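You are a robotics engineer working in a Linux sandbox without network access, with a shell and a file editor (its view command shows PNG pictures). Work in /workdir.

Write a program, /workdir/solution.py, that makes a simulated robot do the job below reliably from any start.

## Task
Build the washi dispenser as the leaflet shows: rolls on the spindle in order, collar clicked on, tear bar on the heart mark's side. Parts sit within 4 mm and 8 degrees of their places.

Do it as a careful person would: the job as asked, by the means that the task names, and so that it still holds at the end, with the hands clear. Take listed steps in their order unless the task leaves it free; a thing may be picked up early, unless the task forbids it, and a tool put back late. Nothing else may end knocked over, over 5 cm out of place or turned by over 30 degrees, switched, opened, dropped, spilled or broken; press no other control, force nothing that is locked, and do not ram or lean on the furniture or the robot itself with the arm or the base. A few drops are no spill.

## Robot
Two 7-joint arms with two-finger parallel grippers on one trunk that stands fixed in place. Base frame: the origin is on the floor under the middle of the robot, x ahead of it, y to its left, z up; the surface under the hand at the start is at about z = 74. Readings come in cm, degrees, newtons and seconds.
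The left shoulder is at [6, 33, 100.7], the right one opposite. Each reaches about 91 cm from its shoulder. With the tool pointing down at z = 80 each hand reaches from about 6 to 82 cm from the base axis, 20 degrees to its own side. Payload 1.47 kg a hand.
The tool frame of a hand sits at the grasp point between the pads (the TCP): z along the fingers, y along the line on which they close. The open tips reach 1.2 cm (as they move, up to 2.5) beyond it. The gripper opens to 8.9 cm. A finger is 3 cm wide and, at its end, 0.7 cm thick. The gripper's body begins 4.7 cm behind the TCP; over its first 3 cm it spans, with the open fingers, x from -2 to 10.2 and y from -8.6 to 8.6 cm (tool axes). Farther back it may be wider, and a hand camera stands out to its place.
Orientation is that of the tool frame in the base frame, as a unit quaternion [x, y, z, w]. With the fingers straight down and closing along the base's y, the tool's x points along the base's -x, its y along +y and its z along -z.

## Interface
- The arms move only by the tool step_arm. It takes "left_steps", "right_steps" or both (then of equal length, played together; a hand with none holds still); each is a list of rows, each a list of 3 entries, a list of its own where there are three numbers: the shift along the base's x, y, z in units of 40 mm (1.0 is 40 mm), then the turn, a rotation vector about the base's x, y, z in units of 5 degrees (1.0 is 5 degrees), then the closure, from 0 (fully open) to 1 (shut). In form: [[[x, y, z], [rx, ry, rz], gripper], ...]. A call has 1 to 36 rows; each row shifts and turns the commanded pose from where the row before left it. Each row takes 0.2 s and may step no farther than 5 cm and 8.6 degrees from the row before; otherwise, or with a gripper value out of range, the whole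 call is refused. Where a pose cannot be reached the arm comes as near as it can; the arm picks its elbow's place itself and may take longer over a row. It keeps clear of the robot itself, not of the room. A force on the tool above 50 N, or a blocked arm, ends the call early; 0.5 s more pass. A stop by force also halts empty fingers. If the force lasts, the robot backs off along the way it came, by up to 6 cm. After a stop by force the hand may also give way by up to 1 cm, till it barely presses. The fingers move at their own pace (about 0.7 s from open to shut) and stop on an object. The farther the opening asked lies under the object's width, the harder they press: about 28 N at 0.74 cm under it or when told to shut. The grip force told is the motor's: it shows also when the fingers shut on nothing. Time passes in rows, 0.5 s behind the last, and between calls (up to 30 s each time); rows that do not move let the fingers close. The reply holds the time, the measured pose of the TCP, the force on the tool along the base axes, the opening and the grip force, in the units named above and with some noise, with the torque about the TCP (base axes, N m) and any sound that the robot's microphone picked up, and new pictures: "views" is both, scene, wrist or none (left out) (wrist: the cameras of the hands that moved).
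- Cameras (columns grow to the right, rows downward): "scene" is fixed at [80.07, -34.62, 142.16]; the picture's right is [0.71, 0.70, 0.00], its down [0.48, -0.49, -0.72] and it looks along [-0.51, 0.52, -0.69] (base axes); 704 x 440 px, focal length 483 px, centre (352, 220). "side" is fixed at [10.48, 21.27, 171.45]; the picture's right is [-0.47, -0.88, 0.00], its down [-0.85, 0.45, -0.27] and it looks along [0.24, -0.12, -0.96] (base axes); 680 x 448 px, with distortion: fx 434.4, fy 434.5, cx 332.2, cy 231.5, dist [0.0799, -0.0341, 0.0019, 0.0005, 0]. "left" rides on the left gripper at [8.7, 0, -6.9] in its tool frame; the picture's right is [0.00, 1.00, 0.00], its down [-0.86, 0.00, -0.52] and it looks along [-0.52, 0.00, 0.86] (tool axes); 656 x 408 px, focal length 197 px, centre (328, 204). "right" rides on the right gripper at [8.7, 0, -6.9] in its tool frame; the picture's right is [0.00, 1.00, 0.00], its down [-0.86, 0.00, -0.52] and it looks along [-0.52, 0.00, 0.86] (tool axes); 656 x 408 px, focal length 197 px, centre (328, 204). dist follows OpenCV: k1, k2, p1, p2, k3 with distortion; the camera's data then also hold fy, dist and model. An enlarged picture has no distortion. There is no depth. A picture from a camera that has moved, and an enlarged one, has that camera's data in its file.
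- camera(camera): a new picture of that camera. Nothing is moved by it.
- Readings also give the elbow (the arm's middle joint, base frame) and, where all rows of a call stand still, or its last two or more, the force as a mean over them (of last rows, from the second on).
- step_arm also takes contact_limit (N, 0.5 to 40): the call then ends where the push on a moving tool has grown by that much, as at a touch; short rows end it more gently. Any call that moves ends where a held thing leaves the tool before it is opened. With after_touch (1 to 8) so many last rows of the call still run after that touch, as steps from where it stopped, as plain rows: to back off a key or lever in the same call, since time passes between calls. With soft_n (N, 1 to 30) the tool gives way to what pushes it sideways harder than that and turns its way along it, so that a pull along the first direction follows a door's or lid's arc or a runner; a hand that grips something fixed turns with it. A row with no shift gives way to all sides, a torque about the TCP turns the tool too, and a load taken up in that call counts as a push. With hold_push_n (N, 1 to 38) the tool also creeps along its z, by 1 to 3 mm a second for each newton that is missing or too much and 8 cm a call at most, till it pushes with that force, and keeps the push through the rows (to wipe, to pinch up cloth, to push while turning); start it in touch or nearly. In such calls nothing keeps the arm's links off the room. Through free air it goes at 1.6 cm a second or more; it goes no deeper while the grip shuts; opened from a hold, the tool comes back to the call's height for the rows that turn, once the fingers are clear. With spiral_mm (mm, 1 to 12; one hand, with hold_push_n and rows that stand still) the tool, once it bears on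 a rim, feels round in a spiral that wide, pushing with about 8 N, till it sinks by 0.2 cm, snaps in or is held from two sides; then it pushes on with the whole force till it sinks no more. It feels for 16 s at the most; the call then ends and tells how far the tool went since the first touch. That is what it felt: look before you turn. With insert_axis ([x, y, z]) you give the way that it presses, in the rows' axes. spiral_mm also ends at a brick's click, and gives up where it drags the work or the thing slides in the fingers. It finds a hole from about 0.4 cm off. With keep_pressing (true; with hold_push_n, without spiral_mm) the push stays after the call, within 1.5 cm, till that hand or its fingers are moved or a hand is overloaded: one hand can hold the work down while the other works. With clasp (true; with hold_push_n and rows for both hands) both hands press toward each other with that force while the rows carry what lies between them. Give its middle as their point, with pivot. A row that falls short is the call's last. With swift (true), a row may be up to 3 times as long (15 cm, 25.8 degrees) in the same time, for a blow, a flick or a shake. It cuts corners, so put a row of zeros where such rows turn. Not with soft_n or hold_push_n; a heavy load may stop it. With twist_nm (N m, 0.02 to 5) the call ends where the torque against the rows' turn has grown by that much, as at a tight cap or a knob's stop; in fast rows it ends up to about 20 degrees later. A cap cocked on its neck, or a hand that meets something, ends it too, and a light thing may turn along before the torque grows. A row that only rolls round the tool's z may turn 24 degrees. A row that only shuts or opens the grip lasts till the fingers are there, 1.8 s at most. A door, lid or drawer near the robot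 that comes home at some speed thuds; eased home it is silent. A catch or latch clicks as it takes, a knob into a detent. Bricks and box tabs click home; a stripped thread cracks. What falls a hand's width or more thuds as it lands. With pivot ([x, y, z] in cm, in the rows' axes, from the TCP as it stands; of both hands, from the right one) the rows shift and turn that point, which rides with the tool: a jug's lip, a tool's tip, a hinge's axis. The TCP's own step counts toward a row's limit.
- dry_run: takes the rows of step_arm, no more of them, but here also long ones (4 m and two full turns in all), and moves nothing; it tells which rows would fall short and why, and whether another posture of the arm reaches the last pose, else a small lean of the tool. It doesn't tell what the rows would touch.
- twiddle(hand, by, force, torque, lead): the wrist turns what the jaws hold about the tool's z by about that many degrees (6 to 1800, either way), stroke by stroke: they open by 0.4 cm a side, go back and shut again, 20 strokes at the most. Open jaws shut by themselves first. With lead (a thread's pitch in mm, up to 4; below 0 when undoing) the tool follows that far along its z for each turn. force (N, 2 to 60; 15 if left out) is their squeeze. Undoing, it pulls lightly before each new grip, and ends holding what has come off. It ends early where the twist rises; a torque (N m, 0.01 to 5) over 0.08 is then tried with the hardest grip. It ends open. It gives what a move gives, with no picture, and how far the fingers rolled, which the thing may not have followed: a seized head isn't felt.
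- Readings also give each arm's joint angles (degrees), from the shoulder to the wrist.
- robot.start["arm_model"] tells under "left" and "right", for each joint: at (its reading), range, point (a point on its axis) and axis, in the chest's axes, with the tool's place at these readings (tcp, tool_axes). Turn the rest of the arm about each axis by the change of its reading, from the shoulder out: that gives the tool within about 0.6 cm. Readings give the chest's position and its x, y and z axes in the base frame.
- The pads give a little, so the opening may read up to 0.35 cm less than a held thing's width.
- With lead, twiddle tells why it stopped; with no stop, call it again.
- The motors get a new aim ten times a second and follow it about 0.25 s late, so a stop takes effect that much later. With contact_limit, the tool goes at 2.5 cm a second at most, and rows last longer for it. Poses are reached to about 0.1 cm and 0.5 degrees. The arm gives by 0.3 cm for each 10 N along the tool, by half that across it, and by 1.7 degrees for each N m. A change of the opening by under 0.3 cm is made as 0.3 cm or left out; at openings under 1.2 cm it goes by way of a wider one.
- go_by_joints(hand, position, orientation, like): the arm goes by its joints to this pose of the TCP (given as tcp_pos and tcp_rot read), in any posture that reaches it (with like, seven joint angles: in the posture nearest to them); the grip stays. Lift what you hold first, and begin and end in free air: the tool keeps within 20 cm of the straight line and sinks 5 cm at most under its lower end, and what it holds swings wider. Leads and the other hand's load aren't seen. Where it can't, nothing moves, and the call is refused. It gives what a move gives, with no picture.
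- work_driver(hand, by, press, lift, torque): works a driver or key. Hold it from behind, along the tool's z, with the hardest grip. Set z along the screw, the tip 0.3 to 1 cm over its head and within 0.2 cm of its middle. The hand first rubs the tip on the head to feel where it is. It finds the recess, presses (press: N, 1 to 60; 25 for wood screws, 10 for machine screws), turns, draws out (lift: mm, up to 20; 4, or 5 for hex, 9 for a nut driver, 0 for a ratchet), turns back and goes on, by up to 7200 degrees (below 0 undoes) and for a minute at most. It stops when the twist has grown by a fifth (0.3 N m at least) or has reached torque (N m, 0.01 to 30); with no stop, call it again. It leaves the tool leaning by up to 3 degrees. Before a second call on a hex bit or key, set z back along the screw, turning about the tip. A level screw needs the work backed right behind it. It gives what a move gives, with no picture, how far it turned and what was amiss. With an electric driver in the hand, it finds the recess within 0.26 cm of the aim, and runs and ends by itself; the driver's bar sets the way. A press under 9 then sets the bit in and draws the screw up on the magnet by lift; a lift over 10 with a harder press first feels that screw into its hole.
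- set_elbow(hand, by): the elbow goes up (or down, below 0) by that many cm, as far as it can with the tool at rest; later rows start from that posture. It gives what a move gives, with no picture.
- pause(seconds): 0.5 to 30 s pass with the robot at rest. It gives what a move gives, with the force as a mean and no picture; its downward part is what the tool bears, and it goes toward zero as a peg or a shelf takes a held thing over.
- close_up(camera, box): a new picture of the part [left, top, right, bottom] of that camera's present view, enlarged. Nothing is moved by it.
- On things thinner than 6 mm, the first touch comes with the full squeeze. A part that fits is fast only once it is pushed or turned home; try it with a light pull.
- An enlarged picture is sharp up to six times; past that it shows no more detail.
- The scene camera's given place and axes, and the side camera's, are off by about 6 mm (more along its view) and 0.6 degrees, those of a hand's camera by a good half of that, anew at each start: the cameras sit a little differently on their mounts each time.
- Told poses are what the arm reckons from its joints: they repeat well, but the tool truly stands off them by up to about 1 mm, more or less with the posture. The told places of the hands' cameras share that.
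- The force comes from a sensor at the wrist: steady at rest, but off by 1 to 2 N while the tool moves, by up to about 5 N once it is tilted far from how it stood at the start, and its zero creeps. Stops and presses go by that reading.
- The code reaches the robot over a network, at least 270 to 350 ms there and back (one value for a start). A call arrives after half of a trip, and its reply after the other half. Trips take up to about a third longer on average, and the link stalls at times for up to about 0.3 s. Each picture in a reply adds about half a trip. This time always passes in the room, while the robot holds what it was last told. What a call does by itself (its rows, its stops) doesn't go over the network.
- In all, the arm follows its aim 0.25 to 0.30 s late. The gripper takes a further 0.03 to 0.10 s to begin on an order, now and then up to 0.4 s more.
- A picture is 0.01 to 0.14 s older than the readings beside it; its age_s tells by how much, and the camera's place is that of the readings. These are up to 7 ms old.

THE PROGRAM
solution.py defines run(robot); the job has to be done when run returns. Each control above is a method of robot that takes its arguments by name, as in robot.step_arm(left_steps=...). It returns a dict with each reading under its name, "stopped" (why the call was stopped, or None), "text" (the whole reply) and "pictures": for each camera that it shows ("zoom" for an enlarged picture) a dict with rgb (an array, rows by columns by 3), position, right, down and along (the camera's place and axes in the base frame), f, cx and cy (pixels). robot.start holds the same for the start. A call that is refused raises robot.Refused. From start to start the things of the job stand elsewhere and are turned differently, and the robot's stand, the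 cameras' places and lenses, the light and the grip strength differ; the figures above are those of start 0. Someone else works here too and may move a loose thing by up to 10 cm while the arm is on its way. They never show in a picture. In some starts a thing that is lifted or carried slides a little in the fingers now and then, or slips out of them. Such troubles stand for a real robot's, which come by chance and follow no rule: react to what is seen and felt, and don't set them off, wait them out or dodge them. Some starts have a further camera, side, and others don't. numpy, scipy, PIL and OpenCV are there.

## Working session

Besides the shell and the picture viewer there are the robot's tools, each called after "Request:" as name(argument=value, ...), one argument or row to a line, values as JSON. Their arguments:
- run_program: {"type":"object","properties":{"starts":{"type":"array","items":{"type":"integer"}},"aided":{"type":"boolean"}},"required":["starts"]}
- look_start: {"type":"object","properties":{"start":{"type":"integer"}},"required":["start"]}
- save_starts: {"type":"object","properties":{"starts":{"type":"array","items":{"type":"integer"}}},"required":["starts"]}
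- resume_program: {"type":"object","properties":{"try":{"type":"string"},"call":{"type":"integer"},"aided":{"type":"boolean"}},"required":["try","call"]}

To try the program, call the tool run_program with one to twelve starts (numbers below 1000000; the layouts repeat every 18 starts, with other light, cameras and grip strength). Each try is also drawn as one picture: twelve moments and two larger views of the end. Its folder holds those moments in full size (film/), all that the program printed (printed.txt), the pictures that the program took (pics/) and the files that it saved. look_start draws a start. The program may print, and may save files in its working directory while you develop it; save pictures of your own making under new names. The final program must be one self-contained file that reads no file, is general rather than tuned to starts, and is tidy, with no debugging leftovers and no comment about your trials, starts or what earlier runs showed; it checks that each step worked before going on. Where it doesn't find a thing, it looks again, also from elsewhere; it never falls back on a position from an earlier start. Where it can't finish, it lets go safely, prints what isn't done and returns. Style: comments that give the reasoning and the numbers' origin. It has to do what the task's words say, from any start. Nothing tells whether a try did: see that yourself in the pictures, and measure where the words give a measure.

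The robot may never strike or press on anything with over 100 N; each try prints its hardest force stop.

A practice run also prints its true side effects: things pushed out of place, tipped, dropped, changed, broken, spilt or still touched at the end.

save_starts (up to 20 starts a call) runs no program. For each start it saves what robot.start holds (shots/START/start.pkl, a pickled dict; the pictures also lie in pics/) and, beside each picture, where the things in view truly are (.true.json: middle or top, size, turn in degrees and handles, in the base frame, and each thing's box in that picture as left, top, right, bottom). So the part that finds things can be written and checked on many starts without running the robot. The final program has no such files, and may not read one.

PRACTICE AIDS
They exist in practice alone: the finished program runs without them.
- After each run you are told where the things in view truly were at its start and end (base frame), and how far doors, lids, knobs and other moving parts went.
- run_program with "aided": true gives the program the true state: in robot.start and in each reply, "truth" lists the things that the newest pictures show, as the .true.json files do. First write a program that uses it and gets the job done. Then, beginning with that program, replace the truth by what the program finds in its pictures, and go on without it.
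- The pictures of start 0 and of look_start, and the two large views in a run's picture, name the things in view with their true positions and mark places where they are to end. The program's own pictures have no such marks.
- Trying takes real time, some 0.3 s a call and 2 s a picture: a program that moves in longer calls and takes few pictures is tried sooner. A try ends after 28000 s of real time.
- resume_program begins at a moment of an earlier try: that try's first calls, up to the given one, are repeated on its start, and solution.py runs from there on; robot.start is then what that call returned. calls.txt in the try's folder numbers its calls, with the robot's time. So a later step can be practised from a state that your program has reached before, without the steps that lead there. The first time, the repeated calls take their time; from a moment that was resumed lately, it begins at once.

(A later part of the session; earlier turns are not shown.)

```bash
cd /workdir; ls; ls src dev runs; wc -l src/*; cat src/10_geometry.py src/20_parts.py
```

```text
dev
mont.py
pics
runs
shots
solution.py
src
start0
tr.py
v
dev:
cal.py
env.py
geo.pkl
lib0.py
meas.py
mount.pkl
n.py
pfit.py
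r2.py
rects.py
t1.py
t2.py

runs:
002_start4
003_start13
004_start13
005_start13
006_start13

src:
10_geometry.py
20_parts.py
30_vision.py
40_arm.py
  183 src/10_geometry.py
   83 src/20_parts.py
  260 src/30_vision.py
  193 src/40_arm.py
  719 total
import functools
import itertools

import cv2
import numpy as np
from scipy.optimize import least_squares, linear_sum_assignment
from scipy.spatial.transform import Rotation

# ------------------------------------------------------------------ frames
# Lengths are in cm and angles in degrees. A pose is a 4 x 4 matrix.

X, Y, Z = np.eye(3)


def unit(v):
    return v / np.maximum(np.linalg.norm(v, axis=-1, keepdims=True), 1e-9)


def turn(rotvec):
    return Rotation.from_rotvec(np.array(rotvec, float), degrees=True).as_matrix()


def rotvec(R):
    return Rotation.from_matrix(R[:3, :3]).as_rotvec(degrees=True)


def pose(position=(0, 0, 0), R=np.eye(3)):
    T = np.eye(4)
    T[:3, :3], T[:3, 3] = R, position
    return T


def inv(T):
    return pose(-T[:3, :3].T @ T[:3, 3], T[:3, :3].T)


def carry(T, points):
    """Points of the frame T, told in the frame in which T is given."""
    return np.asarray(points, float) @ T[:3, :3].T + T[:3, 3]


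def shifted(T, by):
    return pose(by) @ T


def nudged(T, change):
    """T after a shift and a turn (six numbers) in its own axes."""
    return T @ pose(change[:3], turn(change[3:6]))


def angle(a, b):
    return np.degrees(np.arccos(np.clip(unit(a) @ unit(b), -1, 1)))


def heading(v):
    return np.degrees(np.arctan2(v[1], v[0]))


def swing(a, b):
    """The shortest turn that takes direction a to direction b."""
    axis = np.cross(a, b)
    return turn(angle(a, b) * unit(axis if np.linalg.norm(axis) > 1e-9 else np.cross(a, X + 0.1 * Y)))


def apart(A, B):
    """Distance and angle between two poses."""
    return np.linalg.norm(A[:3, 3] - B[:3, 3]), np.linalg.norm(rotvec(inv(A) @ B))


def between(A, B, share):
    return pose(A[:3, 3] + share * (B[:3, 3] - A[:3, 3]),
                turn(share * rotvec(B[:3, :3] @ A[:3, :3].T)) @ A[:3, :3])


def span(low, high, step):
    """Evenly spaced values from low to high, at most a step apart."""
    return np.linspace(low, high, int(np.ceil((high - low) / step - 1e-9)) + 1)


# ------------------------------------------------------------------ shapes

class Shape:
    """A rigid thing: convex solids (for occlusion and clearance) and the edges that a camera sees.

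    An edge point has a tangent and, where one side of it is always the brighter one, a direction
    toward that side. Round parts also have tubes, whose outline depends on where the camera is.
    """

    def __init__(self, spacing=0.15):
        self.spacing = spacing
        self.planes, self.firsts = np.zeros((0, 4)), []     # outward normal and offset; each solid's first
        self.wire = np.zeros((0, 3))                        # points along the solids' own edges
        self.edges, self.tubes = np.zeros((0, 9)), []

    def prism(self, outline, low, high, axes=(0, 1, 2)):
        """The hull of an outline in the first two of the axes, drawn out along the third."""
        a = cv2.convexHull(np.float32(outline))[:, 0].astype(float)
        b = np.roll(a, -1, 0)
        n = unit((b - a) @ [[0, -1], [1, 0]])
        order = np.argsort(axes)
        normals = np.vstack([np.c_[n, np.zeros(len(n))], Z, -Z])[:, order]
        self.firsts.append(len(self.planes))
        self.planes = np.vstack([self.planes, np.c_[normals, np.r_[(n * a).sum(1), high, -low]]])
        step = 3 * self.spacing
        rim = np.vstack([np.linspace(p, q, int(np.linalg.norm(q - p) / step) + 1, False) for p, q in zip(a, b)])
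        wire = [np.c_[rim, np.full(len(rim), z)] for z in (low, high)]
        wire += [np.c_[a, np.full(len(a), z)] for z in span(low, high, step)[1:-1]]
        self.wire = np.vstack([self.wire, np.vstack(wire)[:, order]])
        self.middle = (self.wire.min(0) + self.wire.max(0)) / 2
        self.radius = np.linalg.norm(self.wire - self.middle, axis=1).max()
        return self

    def box(self, x, y, z):
        return self.prism(list(itertools.product(x, y)), *z)

    def rod(self, radius, low, high, outlined=True):
        t = np.linspace(0, 2 * np.pi, 20, endpoint=False)
        if outlined:
            self.tubes.append((radius, low, high))
        return self.prism(radius * np.c_[np.cos(t), np.sin(t)], low, high)

    def line(self, a, b, bright=(0, 0, 0)):
        a, b = np.array(a, float), np.array(b, float)
        count = max(2, round(np.linalg.norm(b - a) / self.spacing))
        points = a + np.outer((np.arange(count) + 0.5) / count, b - a)
        self.edges = np.vstack([self.edges, np.c_[points, np.tile(np.r_[unit(b - a), bright], (count, 1))]])
        return self

    def frame(self, x, y, z, bright=0):
        """A level rectangle; bright is 1 if it is brighter outside, -1 if inside."""
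        c = np.array([(x[0], y[0], z), (x[1], y[0], z), (x[1], y[1], z), (x[0], y[1], z)], float)
        for a, b in zip(c, np.roll(c, -1, 0)):
            self.line(a, b, bright * unit(np.cross(b - a, Z)))
        return self

    def circle(self, radius, z, bright=0):
        t = np.linspace(0, 2 * np.pi, max(24, round(2 * np.pi * radius / self.spacing)), endpoint=False)
        out = np.c_[np.cos(t), np.sin(t), 0 * t]
        self.edges = np.vstack([self.edges, np.c_[radius * out + z * Z, np.cross(Z, out), bright * out]])
        return self

    def outline(self, eye):
        """The edge points that show from eye (in the shape's frame), with the tubes' outlines."""
        rows, distance = [self.edges], np.hypot(eye[0], eye[1])
        for radius, low, high in self.tubes:
            if distance > 1.5 * radius:
                z = span(low, high, self.spacing)[1:-1]
                for side in (-1, 1):
                    t = np.arctan2(eye[1], eye[0]) + side * np.arccos(radius / distance)
                    row = [radius * np.cos(t), radius * np.sin(t), 0, 0, 0, 1, 0, 0, 0]
                    rows.append(row + np.outer(z, np.eye(9)[2]))
        rows = np.vstack(rows)
        return rows[~self.hides(rows[:, :3], eye, -0.012)]

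    def hides(self, points, eye, grow):
        """Which of the points the solids, grown by that much, hide from eye."""
        room = self.planes[:, 3] + grow - points @ self.planes[:, :3].T
        rate = (eye - points) @ self.planes[:, :3].T
        rate[np.abs(rate) < 1e-9] = 1e-9
        enter = np.maximum.reduceat(np.where(rate < 0, room / rate, 0), self.firsts, 1)
        leave = np.minimum.reduceat(np.where(rate > 0, room / rate, 1), self.firsts, 1)
        return (np.maximum(enter, 0) < np.minimum(leave, 1)).any(1)

    def distance(self, points):
        """Distance of each point from the solids; a little short near their corners."""
        beyond = points @ self.planes[:, :3].T - self.planes[:, 3]
        return np.maximum.reduceat(beyond, self.firsts, 1).min(1)


def gap(these, those, enough=3.0):
    """The least distance between two lists of (shape, pose), counted no farther than enough."""
    for (a, A), (b, B) in itertools.product(these, those):
        a_in_b = inv(B) @ A
        if b.distance(carry(a_in_b, [a.middle]))[0] > a.radius + enough:
            continue
        for one, other, T in ((a, b, a_in_b), (b, a, inv(a_in_b))):
            points = carry(T, one.wire)
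            points = points[((points - other.middle) ** 2).sum(1) < (other.radius + enough) ** 2]
            if len(points):
                enough = min(enough, other.distance(points).min())
        if enough < 0:
            break
    return enough


# ------------------------------------------------------------------ the kit
# All measures of the kit were taken from calibrated close-ups of its parts.

TABLE_Z = 74.0          # given with the robot
BOARD_Z = TABLE_Z + 1   # the kit's board is 1 cm thick

# Spindle: z runs from the flange to the long pin, the origin is in the middle.
PIN_END, FLANGE_FOOT, FLANGE_TOP, BARREL_END = 6.5, -5.15, -3.95, 3.95
PIN_R, BARREL_R, FLANGE_R = 0.4, 1.52, 1.9
SPINDLE = (Shape().rod(PIN_R, -PIN_END + 0.05, FLANGE_FOOT).rod(FLANGE_R, FLANGE_FOOT + 0.06, FLANGE_TOP - 0.06)
           .rod(BARREL_R, FLANGE_TOP, BARREL_END - 0.2).rod(BARREL_R - 0.2, FLANGE_TOP, BARREL_END, False)
           .rod(PIN_R, BARREL_END, PIN_END - 0.05)
           .circle(FLANGE_R, FLANGE_FOOT + 0.06).circle(FLANGE_R, FLANGE_TOP - 0.06)
           .circle(BARREL_R, BARREL_END - 0.2).circle(BARREL_R - 0.2, BARREL_END)
           .circle(PIN_R - 0.03, PIN_END - 0.02).circle(PIN_R - 0.03, 0.02 - PIN_END))

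# Roll and collar: z is the axis. A roll's white core shows as a bright ring on both faces.
ROLL_R, ROLL_H, COLLAR_R, COLLAR_H = 2.1, 1.5, 1.9, 1.2
ROLL = Shape().rod(ROLL_R, -ROLL_H / 2, ROLL_H / 2)
COLLAR = Shape().rod(COLLAR_R, -0.5, 0.5).rod(COLLAR_R - 0.1, -COLLAR_H / 2, COLLAR_H / 2, False)
for face in (-1, 1):
    ROLL.circle(1.55, face * 0.75, 1).circle(1.70, face * 0.75, -1).circle(ROLL_R, face * 0.75)
    COLLAR.circle(0.43, face * 0.6, 1).circle(1.8, face * 0.6, -1).circle(COLLAR_R, face * 0.5)

# Cheek: a 0.6 cm plate in the x-z plane, the origin at the root of its tab, the bar's slit toward -x.
TAB, CHEEK_T, CHEEK_TOP = 1.45, 0.6, 5.3
NOTCH_X, NOTCH_Z, SLIT_X, SLIT_Z, SLIT_TOP = 1.35, 3.6, -3.05, 2.22, 3.5
CHEEK_OUTLINE = [(-2.5, 0), (-4.25, 0), (-4.25, 3.27), (-4.0, 3.5), (-3.36, 3.5), (-3.21, 3.3), (-3.21, 2.22),
                 (-2.88, 2.22), (-2.88, 3.3), (-2.68, 3.56), (-0.45, 5.3), (0.62, 5.3), (0.92, 4.8), (0.92, 3.6),
                 (1.78, 3.6), (1.78, 4.8), (2.08, 5.3), (3.16, 5.3), (4.35, 3.2), (4.35, 0), (2.5, 0),
                 (2.5, -1.3), (2.37, -1.45), (-2.37, -1.45), (-2.5, -1.3)]
CHEEK = Shape()
for piece in (CHEEK_OUTLINE[1:6] + [(-3.21, 0)], CHEEK_OUTLINE[8:13] + [(0.92, 0), (-2.88, 0)],
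              CHEEK_OUTLINE[15:20] + [(1.78, 0)], CHEEK_OUTLINE[20:] + [(-2.5, 2.22), (2.5, 2.22)],
              [(-4.25, 0), (-4.25, 2.22), (0, 3.6), (1.78, 3.6), (4.35, 0)]):
    CHEEK.prism(piece, -CHEEK_T / 2, CHEEK_T / 2, (0, 2, 1))
for (x0, z0), (x1, z1) in zip(CHEEK_OUTLINE, np.roll(CHEEK_OUTLINE, -1, 0)):
    for y in (-CHEEK_T / 2, CHEEK_T / 2):
        CHEEK.line((x0, y, z0), (x1, y, z1))
    CHEEK.line((x0, -0.24, z0), (x0, 0.24, z0))

# Tear bar: long in x, thin in y, the origin in the middle.
BAR_L, BAR_T, BAR_H = 12.8, 0.3, 2.2
BAR = Shape().box((-6.4, 6.4), (-0.15, 0.15), (-1.1, 1.1))
for face in (-1, 1):
    BAR.frame((-6.4, 6.4), (-0.15, 0.15), face * 1.1)
    for y in (-0.15, 0.15):
        BAR.line((face * 6.4, y, -1.1), (face * 6.4, y, 1.1))

# Base: the origin in the middle of its top, the heart on its -x side, a slot for a cheek at each end.
BASE_H, SLOT_Y = 2.0, 5.55
BASE = Shape(0.25).box((-5.2, 5.2), (-7.2, 7.2), (-BASE_H, -0.04)).frame((-5.2, 5.2), (-7.2, 7.2), 0, -1)
for y in (-SLOT_Y, SLOT_Y):
    BASE.frame((-2.52, 2.52), (y - 0.32, y + 0.32), -0.04, 1)

# The stand, whose hole holds the spindle upright; the origin in the middle of its top.
STAND = Shape().box((-2.5, 2.5), (-2.5, 2.5), (-1.8, -0.06)).frame((-2.49, 2.49), (-2.49, 2.49), -0.01)
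STAND.circle(0.43, -0.06, 1)

# The board with the stand, the cheeks' rack and the bar's rests; the origin in the middle of its top.
STAND_ON_BOARD = pose((10, -5.5, 1.8))
RACK_SLOTS = [pose((x, 19.5, 1.75), turn(-90 * Z)) for x in (-3, -9)]
BAR_REST = pose((6.5, 19, 1.5), turn(90 * Z))
BOARD = (Shape(0.5).box((-15, 15), (-28, 28), (-1, 0)).frame((-15, 15), (-28, 28), 0)
         .box((-11, -1), (15, 24), (0, 1.7)).frame((-11, -1), (15, 24), 1.7)
         .frame((7.5, 12.5), (-8, -3), 1.8)
         .box((4.5, 8.5), (14.2, 15.8), (0, 1.3)).box((4.5, 8.5), (22.2, 23.8), (0, 1.3)))

# The leaflet, a sheet 42 cm wide that leans back by 30 degrees; the origin in the middle of its foot.
LEAFLET = Shape(0.6).prism([(0, 0), (15.3, 26.5), (19.3, 0)], -21, 21, (0, 2, 1))
LEAFLET.line((0, -21, 0.3), (0, 21, 0.3))
for y in (-21, 21):
    LEAFLET.line((0, y, 0), (11.5, y, 20))

# The table, and the room to leave to other people's things beside the board's far corners.
TABLE = Shape(20).box((0, 120), (-80, 80), (TABLE_Z - 5, TABLE_Z))
NEIGHBOURS = Shape(0.6).box((7, 35), (30.5, 55), (-1, 9)).box((9, 30), (-52, -30), (-1, 3.5))

# The leaflet's steps 2 to 6, from the flange up, with each roll's colour relative to its white core.
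ROLL_COLOURS = {"pink": (1.0, 0.58, 0.75), "teal": (0.22, 0.66, 0.64), "orange": (1.0, 0.58, 0.24),
                "purple": (0.52, 0.32, 0.80), "black": (0.22, 0.22, 0.24)}
```

```bash
cd /workdir; cat src/30_vision.py
```

```text
# ------------------------------------------------------------------ seeing
# Things are found by their edges: a shape's edge points are projected into a picture, and its
# pose is changed till they lie on the picture's edges. That holds under any light and colour cast.

class View:
    """A hand camera's picture, with the camera's pose and what stood in front of it at the time."""

    def __init__(self, picture, mount, screens=()):
        axes = np.c_[picture["right"], picture["down"], picture["along"]]
        self.told = pose(picture["position"], Rotation.from_matrix(axes).as_matrix())
        self.pose = self.told @ mount
        self.f = picture["f"]
        self.centre = np.array([picture["cx"], picture["cy"]]) - 0.5
        self.screens = list(screens)
        self.rgb = cv2.GaussianBlur(np.float32(picture["rgb"]), (0, 0), 0.8)
        self.size = np.array(self.rgb.shape[1::-1])
        self.slopes = [cv2.Sobel(self.rgb, cv2.CV_32F, k, 1 - k, scale=1 / 8) for k in (1, 0)]
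        # Most of a picture is plain, so the median slope is its grain.
        self.faint = 1.0 + 2 * np.median(np.linalg.norm(self.slopes[0], axis=2))

    @property
    def eye(self):
        return self.pose[:3, 3]

    def project(self, points):
        q = carry(inv(self.pose), points)
        return self.f * q[..., :2] / np.maximum(q[..., 2:], 0.1) + self.centre

    def shows(self, points, others=()):
        """Which of the points are in the picture and not hidden."""
        pixels = self.project(points)
        seen = ((pixels > 3) & (pixels < self.size - 4)).all(1)
        for shape, T in itertools.chain(self.screens, others):
            back = inv(T)
            seen[seen] = ~shape.hides(carry(back, points[seen]), carry(back, self.eye), 0.04)
        return seen

    def colours(self, points):
        return sample(self.rgb, self.project(points)[None])[0]

    def trace(self, shape, T, others=None):
        """A shape's edge points (in its own frame), their pixels, normals and brighter sides."""
        edges = shape.outline(carry(inv(T), self.eye))
        if others is not None:
            edges = edges[self.shows(carry(T, edges[:, :3]), others)]
        pixels, ahead, beside = (self.project(carry(T, edges[:, :3] + 0.01 * step))
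                                 for step in (0, edges[:, 3:6], edges[:, 6:]))
        normals = unit(ahead - pixels) @ [[0, 1], [-1, 0]]
        bright = np.sign(((beside - pixels) * normals).sum(1)) * edges[:, 6:].any(1)
        return edges[:, :3], pixels, normals, bright

    def pull(self, points, normals):
        """How many pixels each point moves along its normal for a cm of each direction."""
        q = carry(inv(self.pose), points)
        inward = -(q[:, :2] * normals).sum(1) / q[:, 2]
        return (self.f / q[:, 2:] * np.c_[normals, inward]) @ self.pose[:3, :3].T

    def peaks(self, pixels, normals, bright, reach):
        """Strength (0 to 1) and exact offset of the edges found along each normal, a column a pixel."""
        steps = np.arange(-reach - 1, reach + 2)
        tangents = normals @ [[0, -1], [1, 0]]
        rays = pixels[:, None] + steps[:, None] * normals[:, None]
        gx, gy = (sum(sample(g, rays + k * tangents[:, None]) for k in (-1.5, 0, 1.5)) / 3 for g in self.slopes)
        across, along = (gx * d[:, :1, None] + gy * d[:, 1:, None] for d in (normals, tangents))
        size = np.linalg.norm(across, axis=2) * (bright[:, None] * across.sum(2) >= 0)
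        before, here, after = size[:, :-2], size[:, 1:-1], size[:, 2:]
        clear = np.maximum(here - 1.5 * np.linalg.norm(along, axis=2)[:, 1:-1] - 0.5 * self.faint, 0)
        strength = clear / (clear + self.faint) * (here > before) * (here >= after)
        return strength, steps[1:-1] + 0.5 * (before - after) / np.minimum(before - 2 * here + after, -1e-6)

    def edge_maps(self, slack):
        """For 16 directions of slope, and then for 8 of either sign: is there such an edge nearby?"""
        maps = np.zeros((24,) + self.rgb.shape[:2], np.float32)
        for k in range(8):
            c, s = np.float32([np.cos(k * np.pi / 8), np.sin(k * np.pi / 8)])
            across, along = c * self.slopes[0] + s * self.slopes[1], c * self.slopes[1] - s * self.slopes[0]
            clear = np.maximum(np.linalg.norm(across, axis=2) - 2 * np.linalg.norm(along, axis=2) - self.faint, 0)
            maps[16 + k] = clear / (clear + 3 * self.faint)
            maps[k] = maps[16 + k] * (across.sum(2) > 0)
            maps[8 + k] = maps[16 + k] - maps[k]
        disc = cv2.getStructuringElement(cv2.MORPH_ELLIPSE, (2 * round(slack) + 1,) * 2)
        maps = np.array([cv2.GaussianBlur(cv2.dilate(m, disc), (0, 0), max(slack / 2, 0.5)) for m in maps])
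        maps -= 0.7 * maps[16:].mean(0)     # a pattern has edges of all directions and speaks for nothing
        maps[:, [0, -1]] = maps[:, :, [0, -1]] = 0
        return maps


def sample(image, pixels):
    return cv2.remap(image, np.float32(pixels), None, cv2.INTER_LINEAR, borderMode=cv2.BORDER_REPLICATE)


def propose(view, shape, stances, area, count, step=0.3):
    """The likeliest poses of a shape that stands in one of its stances somewhere in an area.

    A stance is a pose at x = y = 0; the area is (x from, x to, y from, y to).
    """
    maps = view.edge_maps(0.8 * step * view.f / (view.eye[2] - BOARD_Z))
    width, height = view.size
    lens = np.array([[view.f, 0, view.centre[0]], [0, view.f, view.centre[1]], [0, 0, 1]]) @ inv(view.pose)[:3]
    found = []
    # Within a cell of some 10 cm a thing shows the same sides, so its edges are worked out once a cell.
    xs, ys = span(area[0], area[1], 36 * step), span(area[2], area[3], 36 * step)
    for x, y in itertools.product(zip(xs, xs[1:]), zip(ys, ys[1:])):
        places = np.array(list(itertools.product(np.arange(*x, step), np.arange(*y, step), [0])))
        places = places[view.shows(places + (BOARD_Z + 1) * Z)]
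        if not len(places):
            continue
        moves = np.float32(places @ lens[:, :3].T)
        scores = []
        for stance in stances:
            points, _, normals, bright = view.trace(shape, shifted(stance, places.mean(0)))
            some = np.linspace(0, len(points) - 1, 70).astype(int)
            slope = np.round(np.arctan2(normals[:, 1], normals[:, 0]) * 8 / np.pi).astype(int)
            layer = np.where(bright == 0, 16 + slope % 8, (slope + 8 * (bright < 0)) % 16)[some]
            at = np.float32(carry(stance, points[some]) @ lens[:, :3].T + lens[:, 3])
            u, v, w = (moves[:, k, None] + at[:, k] for k in range(3))
            w = np.maximum(w, 0.1)
            u, v = (u / w + 0.5).clip(0, width - 1).astype(np.int32), (v / w + 0.5).clip(0, height - 1).astype(np.int32)
            scores.append(maps.ravel()[(layer * height + v) * width + u].mean(1))
        scores = np.array(scores)
        for _ in range(5):
            stance, place = np.unravel_index(scores.argmax(), scores.shape)
            found.append((scores[stance, place], shifted(stances[stance], places[place])))
            scores[:, np.linalg.norm(places - places[place], axis=1) < 6 * step] = -1
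    best = []
    for _, T in sorted(found, key=lambda item: -item[0]):
        if len(best) < count and all(np.linalg.norm(T[:2, 3] - B[:2, 3]) > 5 * step for B in best):
            best.append(T)
    return best


class Fit:
    """A shape's pose, as guessed and then as the pictures tell it.

    doubt holds the guess's standard deviations: three shifts and three turns in the given axes
    (the base frame's if left out) about the given point (the shape's origin if left out).
    """

    def __init__(self, shape, guess, doubt, axes=np.eye(3), about=None):
        self.shape, self.guess, self.doubt = shape, guess, np.array(doubt, float)
        self.frame = pose(guess[:3, 3] if about is None else about, axes)
        self.change = np.zeros(6)
        self.matches = []       # for each view: the view, edge points, and the pixels, normals and weights found
        self.score = 0.0        # how much of the shape's edges the pictures bear out, 0 to 1

    @property
    def pose(self):
        return nudged(self.frame, self.change) @ inv(self.frame) @ self.guess

    def leverage(self, view, points, normals):
        """Pixels along the normals for a unit of each of the six changes."""
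        at = carry(self.pose, points)
        return wrench(nudged(self.frame, self.change), at, view.pull(at, normals))

    def search(self, views, others, wide):
        """Try many changes, ever closer round the best ones, for the one that lies on most edges."""
        levers, strengths = [], []
        for view in views:
            points, pixels, normals, bright = view.trace(self.shape, self.pose, others)
            if len(points):
                levers.append(self.leverage(view, points, normals))
                strengths.append(view.peaks(pixels, normals, bright, 90)[0])
        if not levers:
            return
        some = slice(None, None, 1 + sum(map(len, levers)) // 250)
        lever, strength = np.vstack(levers)[some], np.float32(np.vstack(strengths)[some])
        strength[:, [0, -1]] = 0
        doubt = self.doubt * wide
        spread = np.sqrt(((lever * doubt) ** 2).sum(1).mean())
        random = np.random.default_rng(0)
        best = np.zeros((1, 6))
        for blur in np.geomspace(np.clip(spread / 4, 1.2, 12), 1.2, 5):
            soft = np.zeros_like(strength)
            for k in range(-int(2 * blur), int(2 * blur) + 1):
                soft = np.maximum(soft, np.roll(strength, k, 1) * np.exp(-0.5 * (k / blur) ** 2))
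            soft[:, [0, -1]] = 0
            scatter = np.linalg.inv(lever.T @ lever / len(lever) / spread ** 2 * (len(best) > 1) + np.diag(doubt ** -2))
            tries = best[random.integers(len(best), size=4000)]
            tries = np.vstack([best, tries + random.normal(size=tries.shape) @ np.linalg.cholesky(scatter).T])
            columns = (tries @ lever.T + 90.5).clip(0, 180).astype(int)
            scores = soft[np.arange(len(soft)), columns].mean(1) - 0.004 * (((self.change + tries) / self.doubt) ** 2).sum(1)
            best, spread = tries[np.argsort(-scores)[:25]], 1.5 * blur
        self.change = self.change + best[0]

    def match(self, views, others, slack):
        """Pair each edge point with the picture's edge that is strongest and nearest."""
        self.matches, scores = [], []
        for view in views:
            points, pixels, normals, bright = view.trace(self.shape, self.pose, others)
            if len(points):
                strength, offset = view.peaks(pixels, normals, bright, int(3 * slack))
                worth = strength * np.exp(-0.5 * (offset / slack) ** 2)
                pick = np.arange(len(points)), worth.argmax(1)
                self.matches.append((view, points, pixels + offset[pick].clip(-20, 20)[:, None] * normals,
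                                     normals, worth[pick]))
                scores.append(worth[pick])
        self.count = sum(map(len, scores))
        self.score = np.concatenate(scores).sum() / max(self.count, 40) if scores else 0.0

    def settle(self, views, others=()):
        """Search twice, once with shifts alone at first, which is surer where the turn is about right."""
        start, results = self.change, []
        for first in (np.array([1, 1, 1, 0.1, 0.1, 0.1]), 1):
            self.change = start
            for wide in (first, 0.4):
                self.search(views, others, wide)
            for slack in (2.5, 1.8, 1.3):
                self.match(views, others, slack)
                adjust([self])
            self.match(views, others, 1.3)
            results.append((self.score, self.change))
        self.change = max(results, key=lambda result: result[0])[1]
        self.match(views, others, 1.3)
        return self


def wrench(frame, points, pulls):
    """Carry the pulls at points over to shifts (cm) and turns (degrees) of a frame in its own axes."""
    pulls = pulls @ frame[:3, :3]
    return np.c_[pulls, np.radians(np.cross(carry(inv(frame), points), pulls))]


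def adjust(fits, loose=(), view_doubt=1.0, mount_doubt=1e-6):
    """Least squares over the fits' matches; returns the change of the loose views' common mount.

    The loose views' poses may give, each by view_doubt and all together by mount_doubt. So things that
    show in one picture are measured against each other, free of the camera's own error.
    """
    doubt = np.concatenate([fit.doubt for fit in fits] + [np.ones(6) * view_doubt] * len(loose)
                           + [np.ones(6) * mount_doubt])
    x = np.concatenate([fit.change for fit in fits] + [np.zeros(6 * len(loose) + 6)])
    first = [view.pose for view in loose]
    for step in range(10 if loose else 3):
        normal, gradient = np.diag(doubt ** -2), x / doubt ** 2
        for k, fit in enumerate(fits):
            for view, points, pixels, normals, weights in fit.matches:
                at = carry(fit.pose, points)
                miss = ((view.project(at) - pixels) * normals).sum(1)
                J = np.zeros((len(at), len(x)))
                J[:, 6 * k:6 * k + 6] = fit.leverage(view, points, normals)
                if view in loose:
                    j = 6 * (len(fits) + loose.index(view))
                    J[:, j:j + 6] = J[:, -6:] = -wrench(view.pose, at, view.pull(at, normals))
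                # Far misses count for little, once loose views have had a few rounds to move into place.
                weights = weights / (1 + (miss / (30 if loose and step < 3 else 0.8)) ** 2)
                normal += J.T @ (weights[:, None] * J)
                gradient += J.T @ (weights * miss)
        x -= np.linalg.solve(normal, gradient)
        changes = x.reshape(-1, 6)
        for fit, change in zip(fits, changes):
            fit.change = change.copy()
        for view, T, change in zip(loose, first, changes[len(fits):]):
            view.pose = nudged(nudged(T, changes[-1]), change)
    return nudged(np.eye(4), x[-6:])


def best_fit(fits, views, others=()):
    return max((fit.settle(views, others) for fit in fits), key=lambda fit: fit.score)
```

```bash
cd /workdir; cat src/40_arm.py; cat dev/env.py; cat tr.py; cat mont.py
```

```text
# ------------------------------------------------------------------ the arms

class Trouble(Exception):
    """A step went wrong in a way that another try, after a new look, may mend."""


DOWN = np.diag([-1.0, 1.0, -1.0])      # fingers straight down, the camera on the robot's side
OPEN = 8.9                             # the gripper's full opening
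CAMERA_AT = np.array([8.7, 0, -6.9])   # in the tool frame


def tip(width):
    """How far the fingertips reach beyond the TCP: they ride on 5.5 cm links (measured by touch)."""
    return np.sqrt(5.5 ** 2 - (width / 2 - 0.85) ** 2) - 2.98


@functools.lru_cache(None)
def fingers(width):
    """Pads with rounded corners, their backs and the linkage, as pictures of the hand show them."""
    shape, end, y = Shape(0.12), tip(width), width / 2
    pad = [(s * x, end - z) for s in (-1, 1) for x, z in ((1.2, 0), (1.5, 0.3), (1.5, 4))]
    linkage = [(y + 0.1, end - 4), (y + 1.4, end - 3.7), (5.3 + 0.42 * width, -3.8 - 0.33 * width),
               (4.9, -9), (min(y + 0.1, 3.3), -4.8)]
    for side in (-1, 1):
        shape.prism(pad, *sorted((side * y, side * (y + 0.7))), (0, 2, 1))
        shape.box((-0.9, 0.9), (side * y, side * (y + 1.35)), (end - 4.3, end - 0.8))
        shape.prism([(side * a, b) for a, b in linkage], -1.4, 1.4, (1, 2, 0))
    return shape


PALM = (Shape(0.3).prism([(-2.2, -4.7), (2.2, -4.7), (3.8, -15), (-3.8, -15)], -5, 5, (0, 2, 1))
        .box((-5.5, -3), (-2, 2), (-12, -7.7)).box((-4.5, 4.5), (-5.3, 5.3), (-22, -15)))
CAMERA = (Shape(0.3).prism([(7.3, -7.5), (9.4, -6.1), (10.9, -8.5), (8.6, -9.9)], -1.5, 1.5, (0, 2, 1))
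          .prism([(3.4, -11.4), (8, -8.3), (8.6, -9.4), (3.4, -12.8)], -0.6, 0.6, (0, 2, 1)))
LINK_R = 6.5    # no link of the arm is thicker


def hand_at(T, width):
    return [(fingers(round(float(np.clip(width, 0, OPEN)), 1)), T), (PALM, T), (CAMERA, T)]


class Kinematics:
    """The arm's joints after robot.start["arm_model"]; angles in radians in here."""

    def __init__(self, model, chest):
        self.zero = np.radians(model["at"])
        self.low, self.high = np.radians(model["range"]).T
        self.points = carry(chest, model["point"])
        self.axes = unit(np.array(model["axis"]) @ chest[:3, :3].T)
        self.tool = chest @ pose(model["tcp"], Rotation.from_matrix(np.transpose(model["tool_axes"])).as_matrix())

    def forward(self, q):
        """The tool's pose, and each joint's point and axis."""
        R, t, points, axes = np.eye(3), np.zeros(3), [], []
        for point, axis, own in zip(self.points, self.axes,
                                    Rotation.from_rotvec(self.axes * (q - self.zero)[:, None]).as_matrix()):
            points.append(R @ point + t)
            axes.append(R @ axis)
            R = R @ own
            t = points[-1] - R @ point
        return pose(t, R) @ self.tool, np.array(points), np.array(axes)

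    def links(self, q):
        """Points along the upper arm, the forearm and the wrist."""
        points = self.forward(q)[1][[1, 3, 5, 6]]
        return np.vstack([np.linspace(a, b, n) for a, b, n in zip(points, points[1:], (5, 8, 3))])

    def solve(self, T, q, tidy):
        """Joints near q for the pose T, and how nimble the arm is there; tidy keeps the elbow upright."""
        for _ in range(40):
            now, points, axes = self.forward(q)
            # A radian counts as 20 cm, about the hand's length.
            error = np.r_[T[:3, 3] - now[:3, 3], 20 * np.radians(rotvec(T[:3, :3] @ now[:3, :3].T))]
            J = np.vstack([np.cross(axes, now[:3, 3] - points).T, 20 * axes.T])
            back = J.T @ np.linalg.inv(J @ J.T + 0.3 * np.eye(6))
            spare = np.linalg.svd(J)[2][-1]
            step = back @ error - tidy * spare * (spare @ (q * [0, 0, 0.9, 0, 0.1, 0, 0]))
            q = q + step * min(1, 0.5 / max(np.abs(step).max(), 1e-9))
            if np.abs(step).max() < 0.003:
                break
        if tidy:
            q = (q + np.pi) % (2 * np.pi) - np.pi
        margin = np.minimum(q - self.low, self.high - q).min()
        if np.linalg.norm(error) > 0.15 or margin < np.radians(9 if tidy else 4):
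            return None, 0
        return q, np.linalg.svd(J)[1][-1]

    def posture(self, T, also=()):
        """Joints for T from which straight moves to the other poses are easy, and that posture's cost."""
        wrist = T[:3, 3] - 20 * T[:3, 2] - self.points[0]
        if np.linalg.norm(wrist) > 74:      # beyond the stretched arm
            return None, np.inf
        for twist in (0, 80, -80):
            seed = np.radians([heading(wrist) * self.axes[0, 2], 0, 0, 110, twist, 60, 0])
            q, nimble = self.solve(T, seed, 1)
            for other in also:
                if q is not None:
                    there, nimble_there = self.solve(other, q, 0)
                    nimble = min(nimble, nimble_there if there is not None and np.abs(there - q).max() < 0.8 else 0)
            if q is not None and nimble > 3 and abs(q[2]) < 1 and abs(q[4]) < 2.3:
                return q, 8 / nimble + 0.3 * abs(q[4]) + 0.2 * max(0, abs(q[6]) - 2)
        return None, np.inf


class Arm:
    """One arm: its readings, what it holds, and the moves that the job is made of."""

    def __init__(self, robot, side):
        self.robot, self.side = robot, side
        start = robot.start
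        self.kin = Kinematics(start["arm_model"][side], pose(start["chest position"], np.transpose(start["chest axes"])))
        self.mount = np.eye(4)                  # the camera's true pose in its told one
        self.load = self.hold = None            # the held part, and its pose in the tool frame
        self.closure = 0.0
        self.read(start)
        self.aim = self.tool
        picture = start["pictures"][side]
        self.lens = picture["f"], np.array([picture["cx"], picture["cy"]]), np.array(picture["rgb"].shape[1::-1])
        self.camera = inv(self.tool) @ View(picture, self.mount).told

    def read(self, reply):
        self.reply = reply
        self.tool = pose(reply[self.side + "_tcp_pos"], Rotation.from_quat(reply[self.side + "_tcp_rot"]).as_matrix())
        self.joints = np.radians(reply[self.side + "_joint angles"])
        self.width = reply[self.side + "_gripper_width"]
        if self.load:
            self.load.pose = self.tool @ self.hold
            if self.width < self.load_width - min(0.45, self.load_width / 2):
                part, self.load = self.load, None
                part.lose()
                self.aim = self.tool
                raise Trouble(f"the {part.name} has left the fingers")

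    def shapes(self, T=None):
        """The hand with its load, as it stands or as it would at T."""
        T = self.tool if T is None else T
        return hand_at(T, self.width) + ([(self.load.shape, T @ self.hold)] if self.load else [])

    def rows(self, rows, **options):
        self.read(self.robot.step_arm(**{self.side + "_steps": rows}, **options))
        if self.reply["stopped"]:
            self.aim = self.tool
        return not self.reply["stopped"]

    def still(self, count):
        return [[[0, 0, 0], [0, 0, 0], self.closure]] * count

    def line(self, T, pace=1.5, **options):
        """Go straight to T at pace cm a row; tells whether the move ran to its end."""
        shift, twist = T[:3, 3] - self.aim[:3, 3], rotvec(T[:3, :3] @ self.aim[:3, :3].T)
        count = int(max(np.linalg.norm(shift) / pace, np.linalg.norm(twist) / 4)) + 1
        rows = [[(shift / count / 4).tolist(), (twist / count / 5).tolist(), self.closure]] * count
        self.aim = T
        return all(self.rows(rows[k:k + 36], **options) for k in range(0, count, 36))

    def move(self, T, pace=1.5, **options):
        """A straight move that has to arrive."""
        arrived = self.line(T, pace, **options)
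        distance, off = apart(self.tool, T)
        if not arrived or distance > 0.5 or off > 3:
            self.aim = self.tool
            raise Trouble(f"the {self.side} hand was stopped {distance:.1f} cm short")

    def swing_to(self, q, splits=2):
        """Go by the joints; a move that the robot refuses is tried in halves."""
        T = self.kin.forward(q)[0]
        try:
            reply = self.robot.go_by_joints(hand=self.side, position=T[:3, 3].tolist(), like=np.degrees(q).tolist(),
                                            orientation=Rotation.from_matrix(T[:3, :3]).as_quat().tolist())
        except self.robot.Refused as refusal:
            if not splits:
                raise Trouble(f"the {self.side} arm can't go there: {refusal}")
            self.swing_to((self.joints + q) / 2, splits - 1)
            return self.swing_to(q, splits - 1)
        self.read(reply)
        self.aim = self.tool
        if apart(self.tool, T)[0] > 1:
            raise Trouble(f"the {self.side} arm was stopped on its way")

    def open_to(self, width):
        self.closure = float(np.clip(1 - width / OPEN, 0, 1))
        self.rows(self.still(2))

    def frame_round(self, points):
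        """The box of the camera's picture that holds the points; it is sharp up to six times enlarged."""
        f, centre, size = self.lens
        q = carry(inv(self.tool @ self.camera @ self.mount), points)
        pixels = (f * q[:, :2] / np.maximum(q[:, 2:], 1) + centre).clip(0, size)
        share = np.clip((np.ptp(pixels, axis=0) / size).max(), 1 / 6, 1)
        corner = ((pixels.min(0) + pixels.max(0) - share * size) / 2).clip(0, size * (1 - share))
        return [int(round(v)) for v in np.r_[corner, corner + share * size]]
import sys,glob,pickle,json,time; sys.path.insert(0,'/workdir')
for _f in sorted(glob.glob('/workdir/src/*.py')): exec(compile(open(_f).read(),_f,'exec'))
from mont import mont
np.set_printoptions(precision=2,suppress=True,linewidth=160)
def overlay(view,items,others=(),text=''):
    im=np.uint8(view.rgb[:,:,::-1]).copy()
    for sh,T in items:
        for u in view.trace(sh,T,[o for o in others if o[0] is not sh])[1]: cv2.circle(im,tuple(int(a) for a in np.round(u*8)),7,(0,255,0),-1,shift=3)
    cv2.putText(im,text,(4,400),0,.55,(0,0,255),2)
    return im
import json,glob
def truth(i):
    out=[]
    for f in glob.glob(f'shots/{i}/pics/*.true.json'):
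        for t in json.load(open(f))['things']:
            if not any(t['name']==o['name'] and t['centre']==o['centre'] for o in out): out.append(t)
    return out
if __name__=='__main__':
  for i in range(18):
    print('==',i)
    for t in sorted(truth(i),key=lambda t:t['name']):
        if any(k in t['name'] for k in('dispenser','washi','spindle','tear')):
            print('  ',t['name'][-9:],t['centre'],t.get('size'),t.get('yaw'),t.get('tilt') or '')
import sys,cv2,numpy as np
def mont(files,out,cols=2,w=None,lab=True):
    ims=[]
    for f in files:
        im=cv2.imread(f) if isinstance(f,str) else f
        if w: im=cv2.resize(im,(w,int(im.shape[0]*w/im.shape[1])),interpolation=cv2.INTER_AREA)
        if lab and isinstance(f,str): cv2.putText(im,f.split('/')[-1][:-4],(4,14),0,.5,(0,0,255),1)
        ims.append(im)
    H=max(i.shape[0] for i in ims);W=max(i.shape[1] for i in ims)
    rows=(len(ims)+cols-1)//cols
    M=np.zeros((rows*H,cols*W,3),np.uint8)
    for k,im in enumerate(ims): M[k//cols*H:k//cols*H+im.shape[0],k%cols*W:k%cols*W+im.shape[1]]=im
    cv2.imwrite(out,M)
if __name__=='__main__':
    mont(sys.argv[4:],sys.argv[1],int(sys.argv[2]),int(sys.argv[3]) or None)
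```

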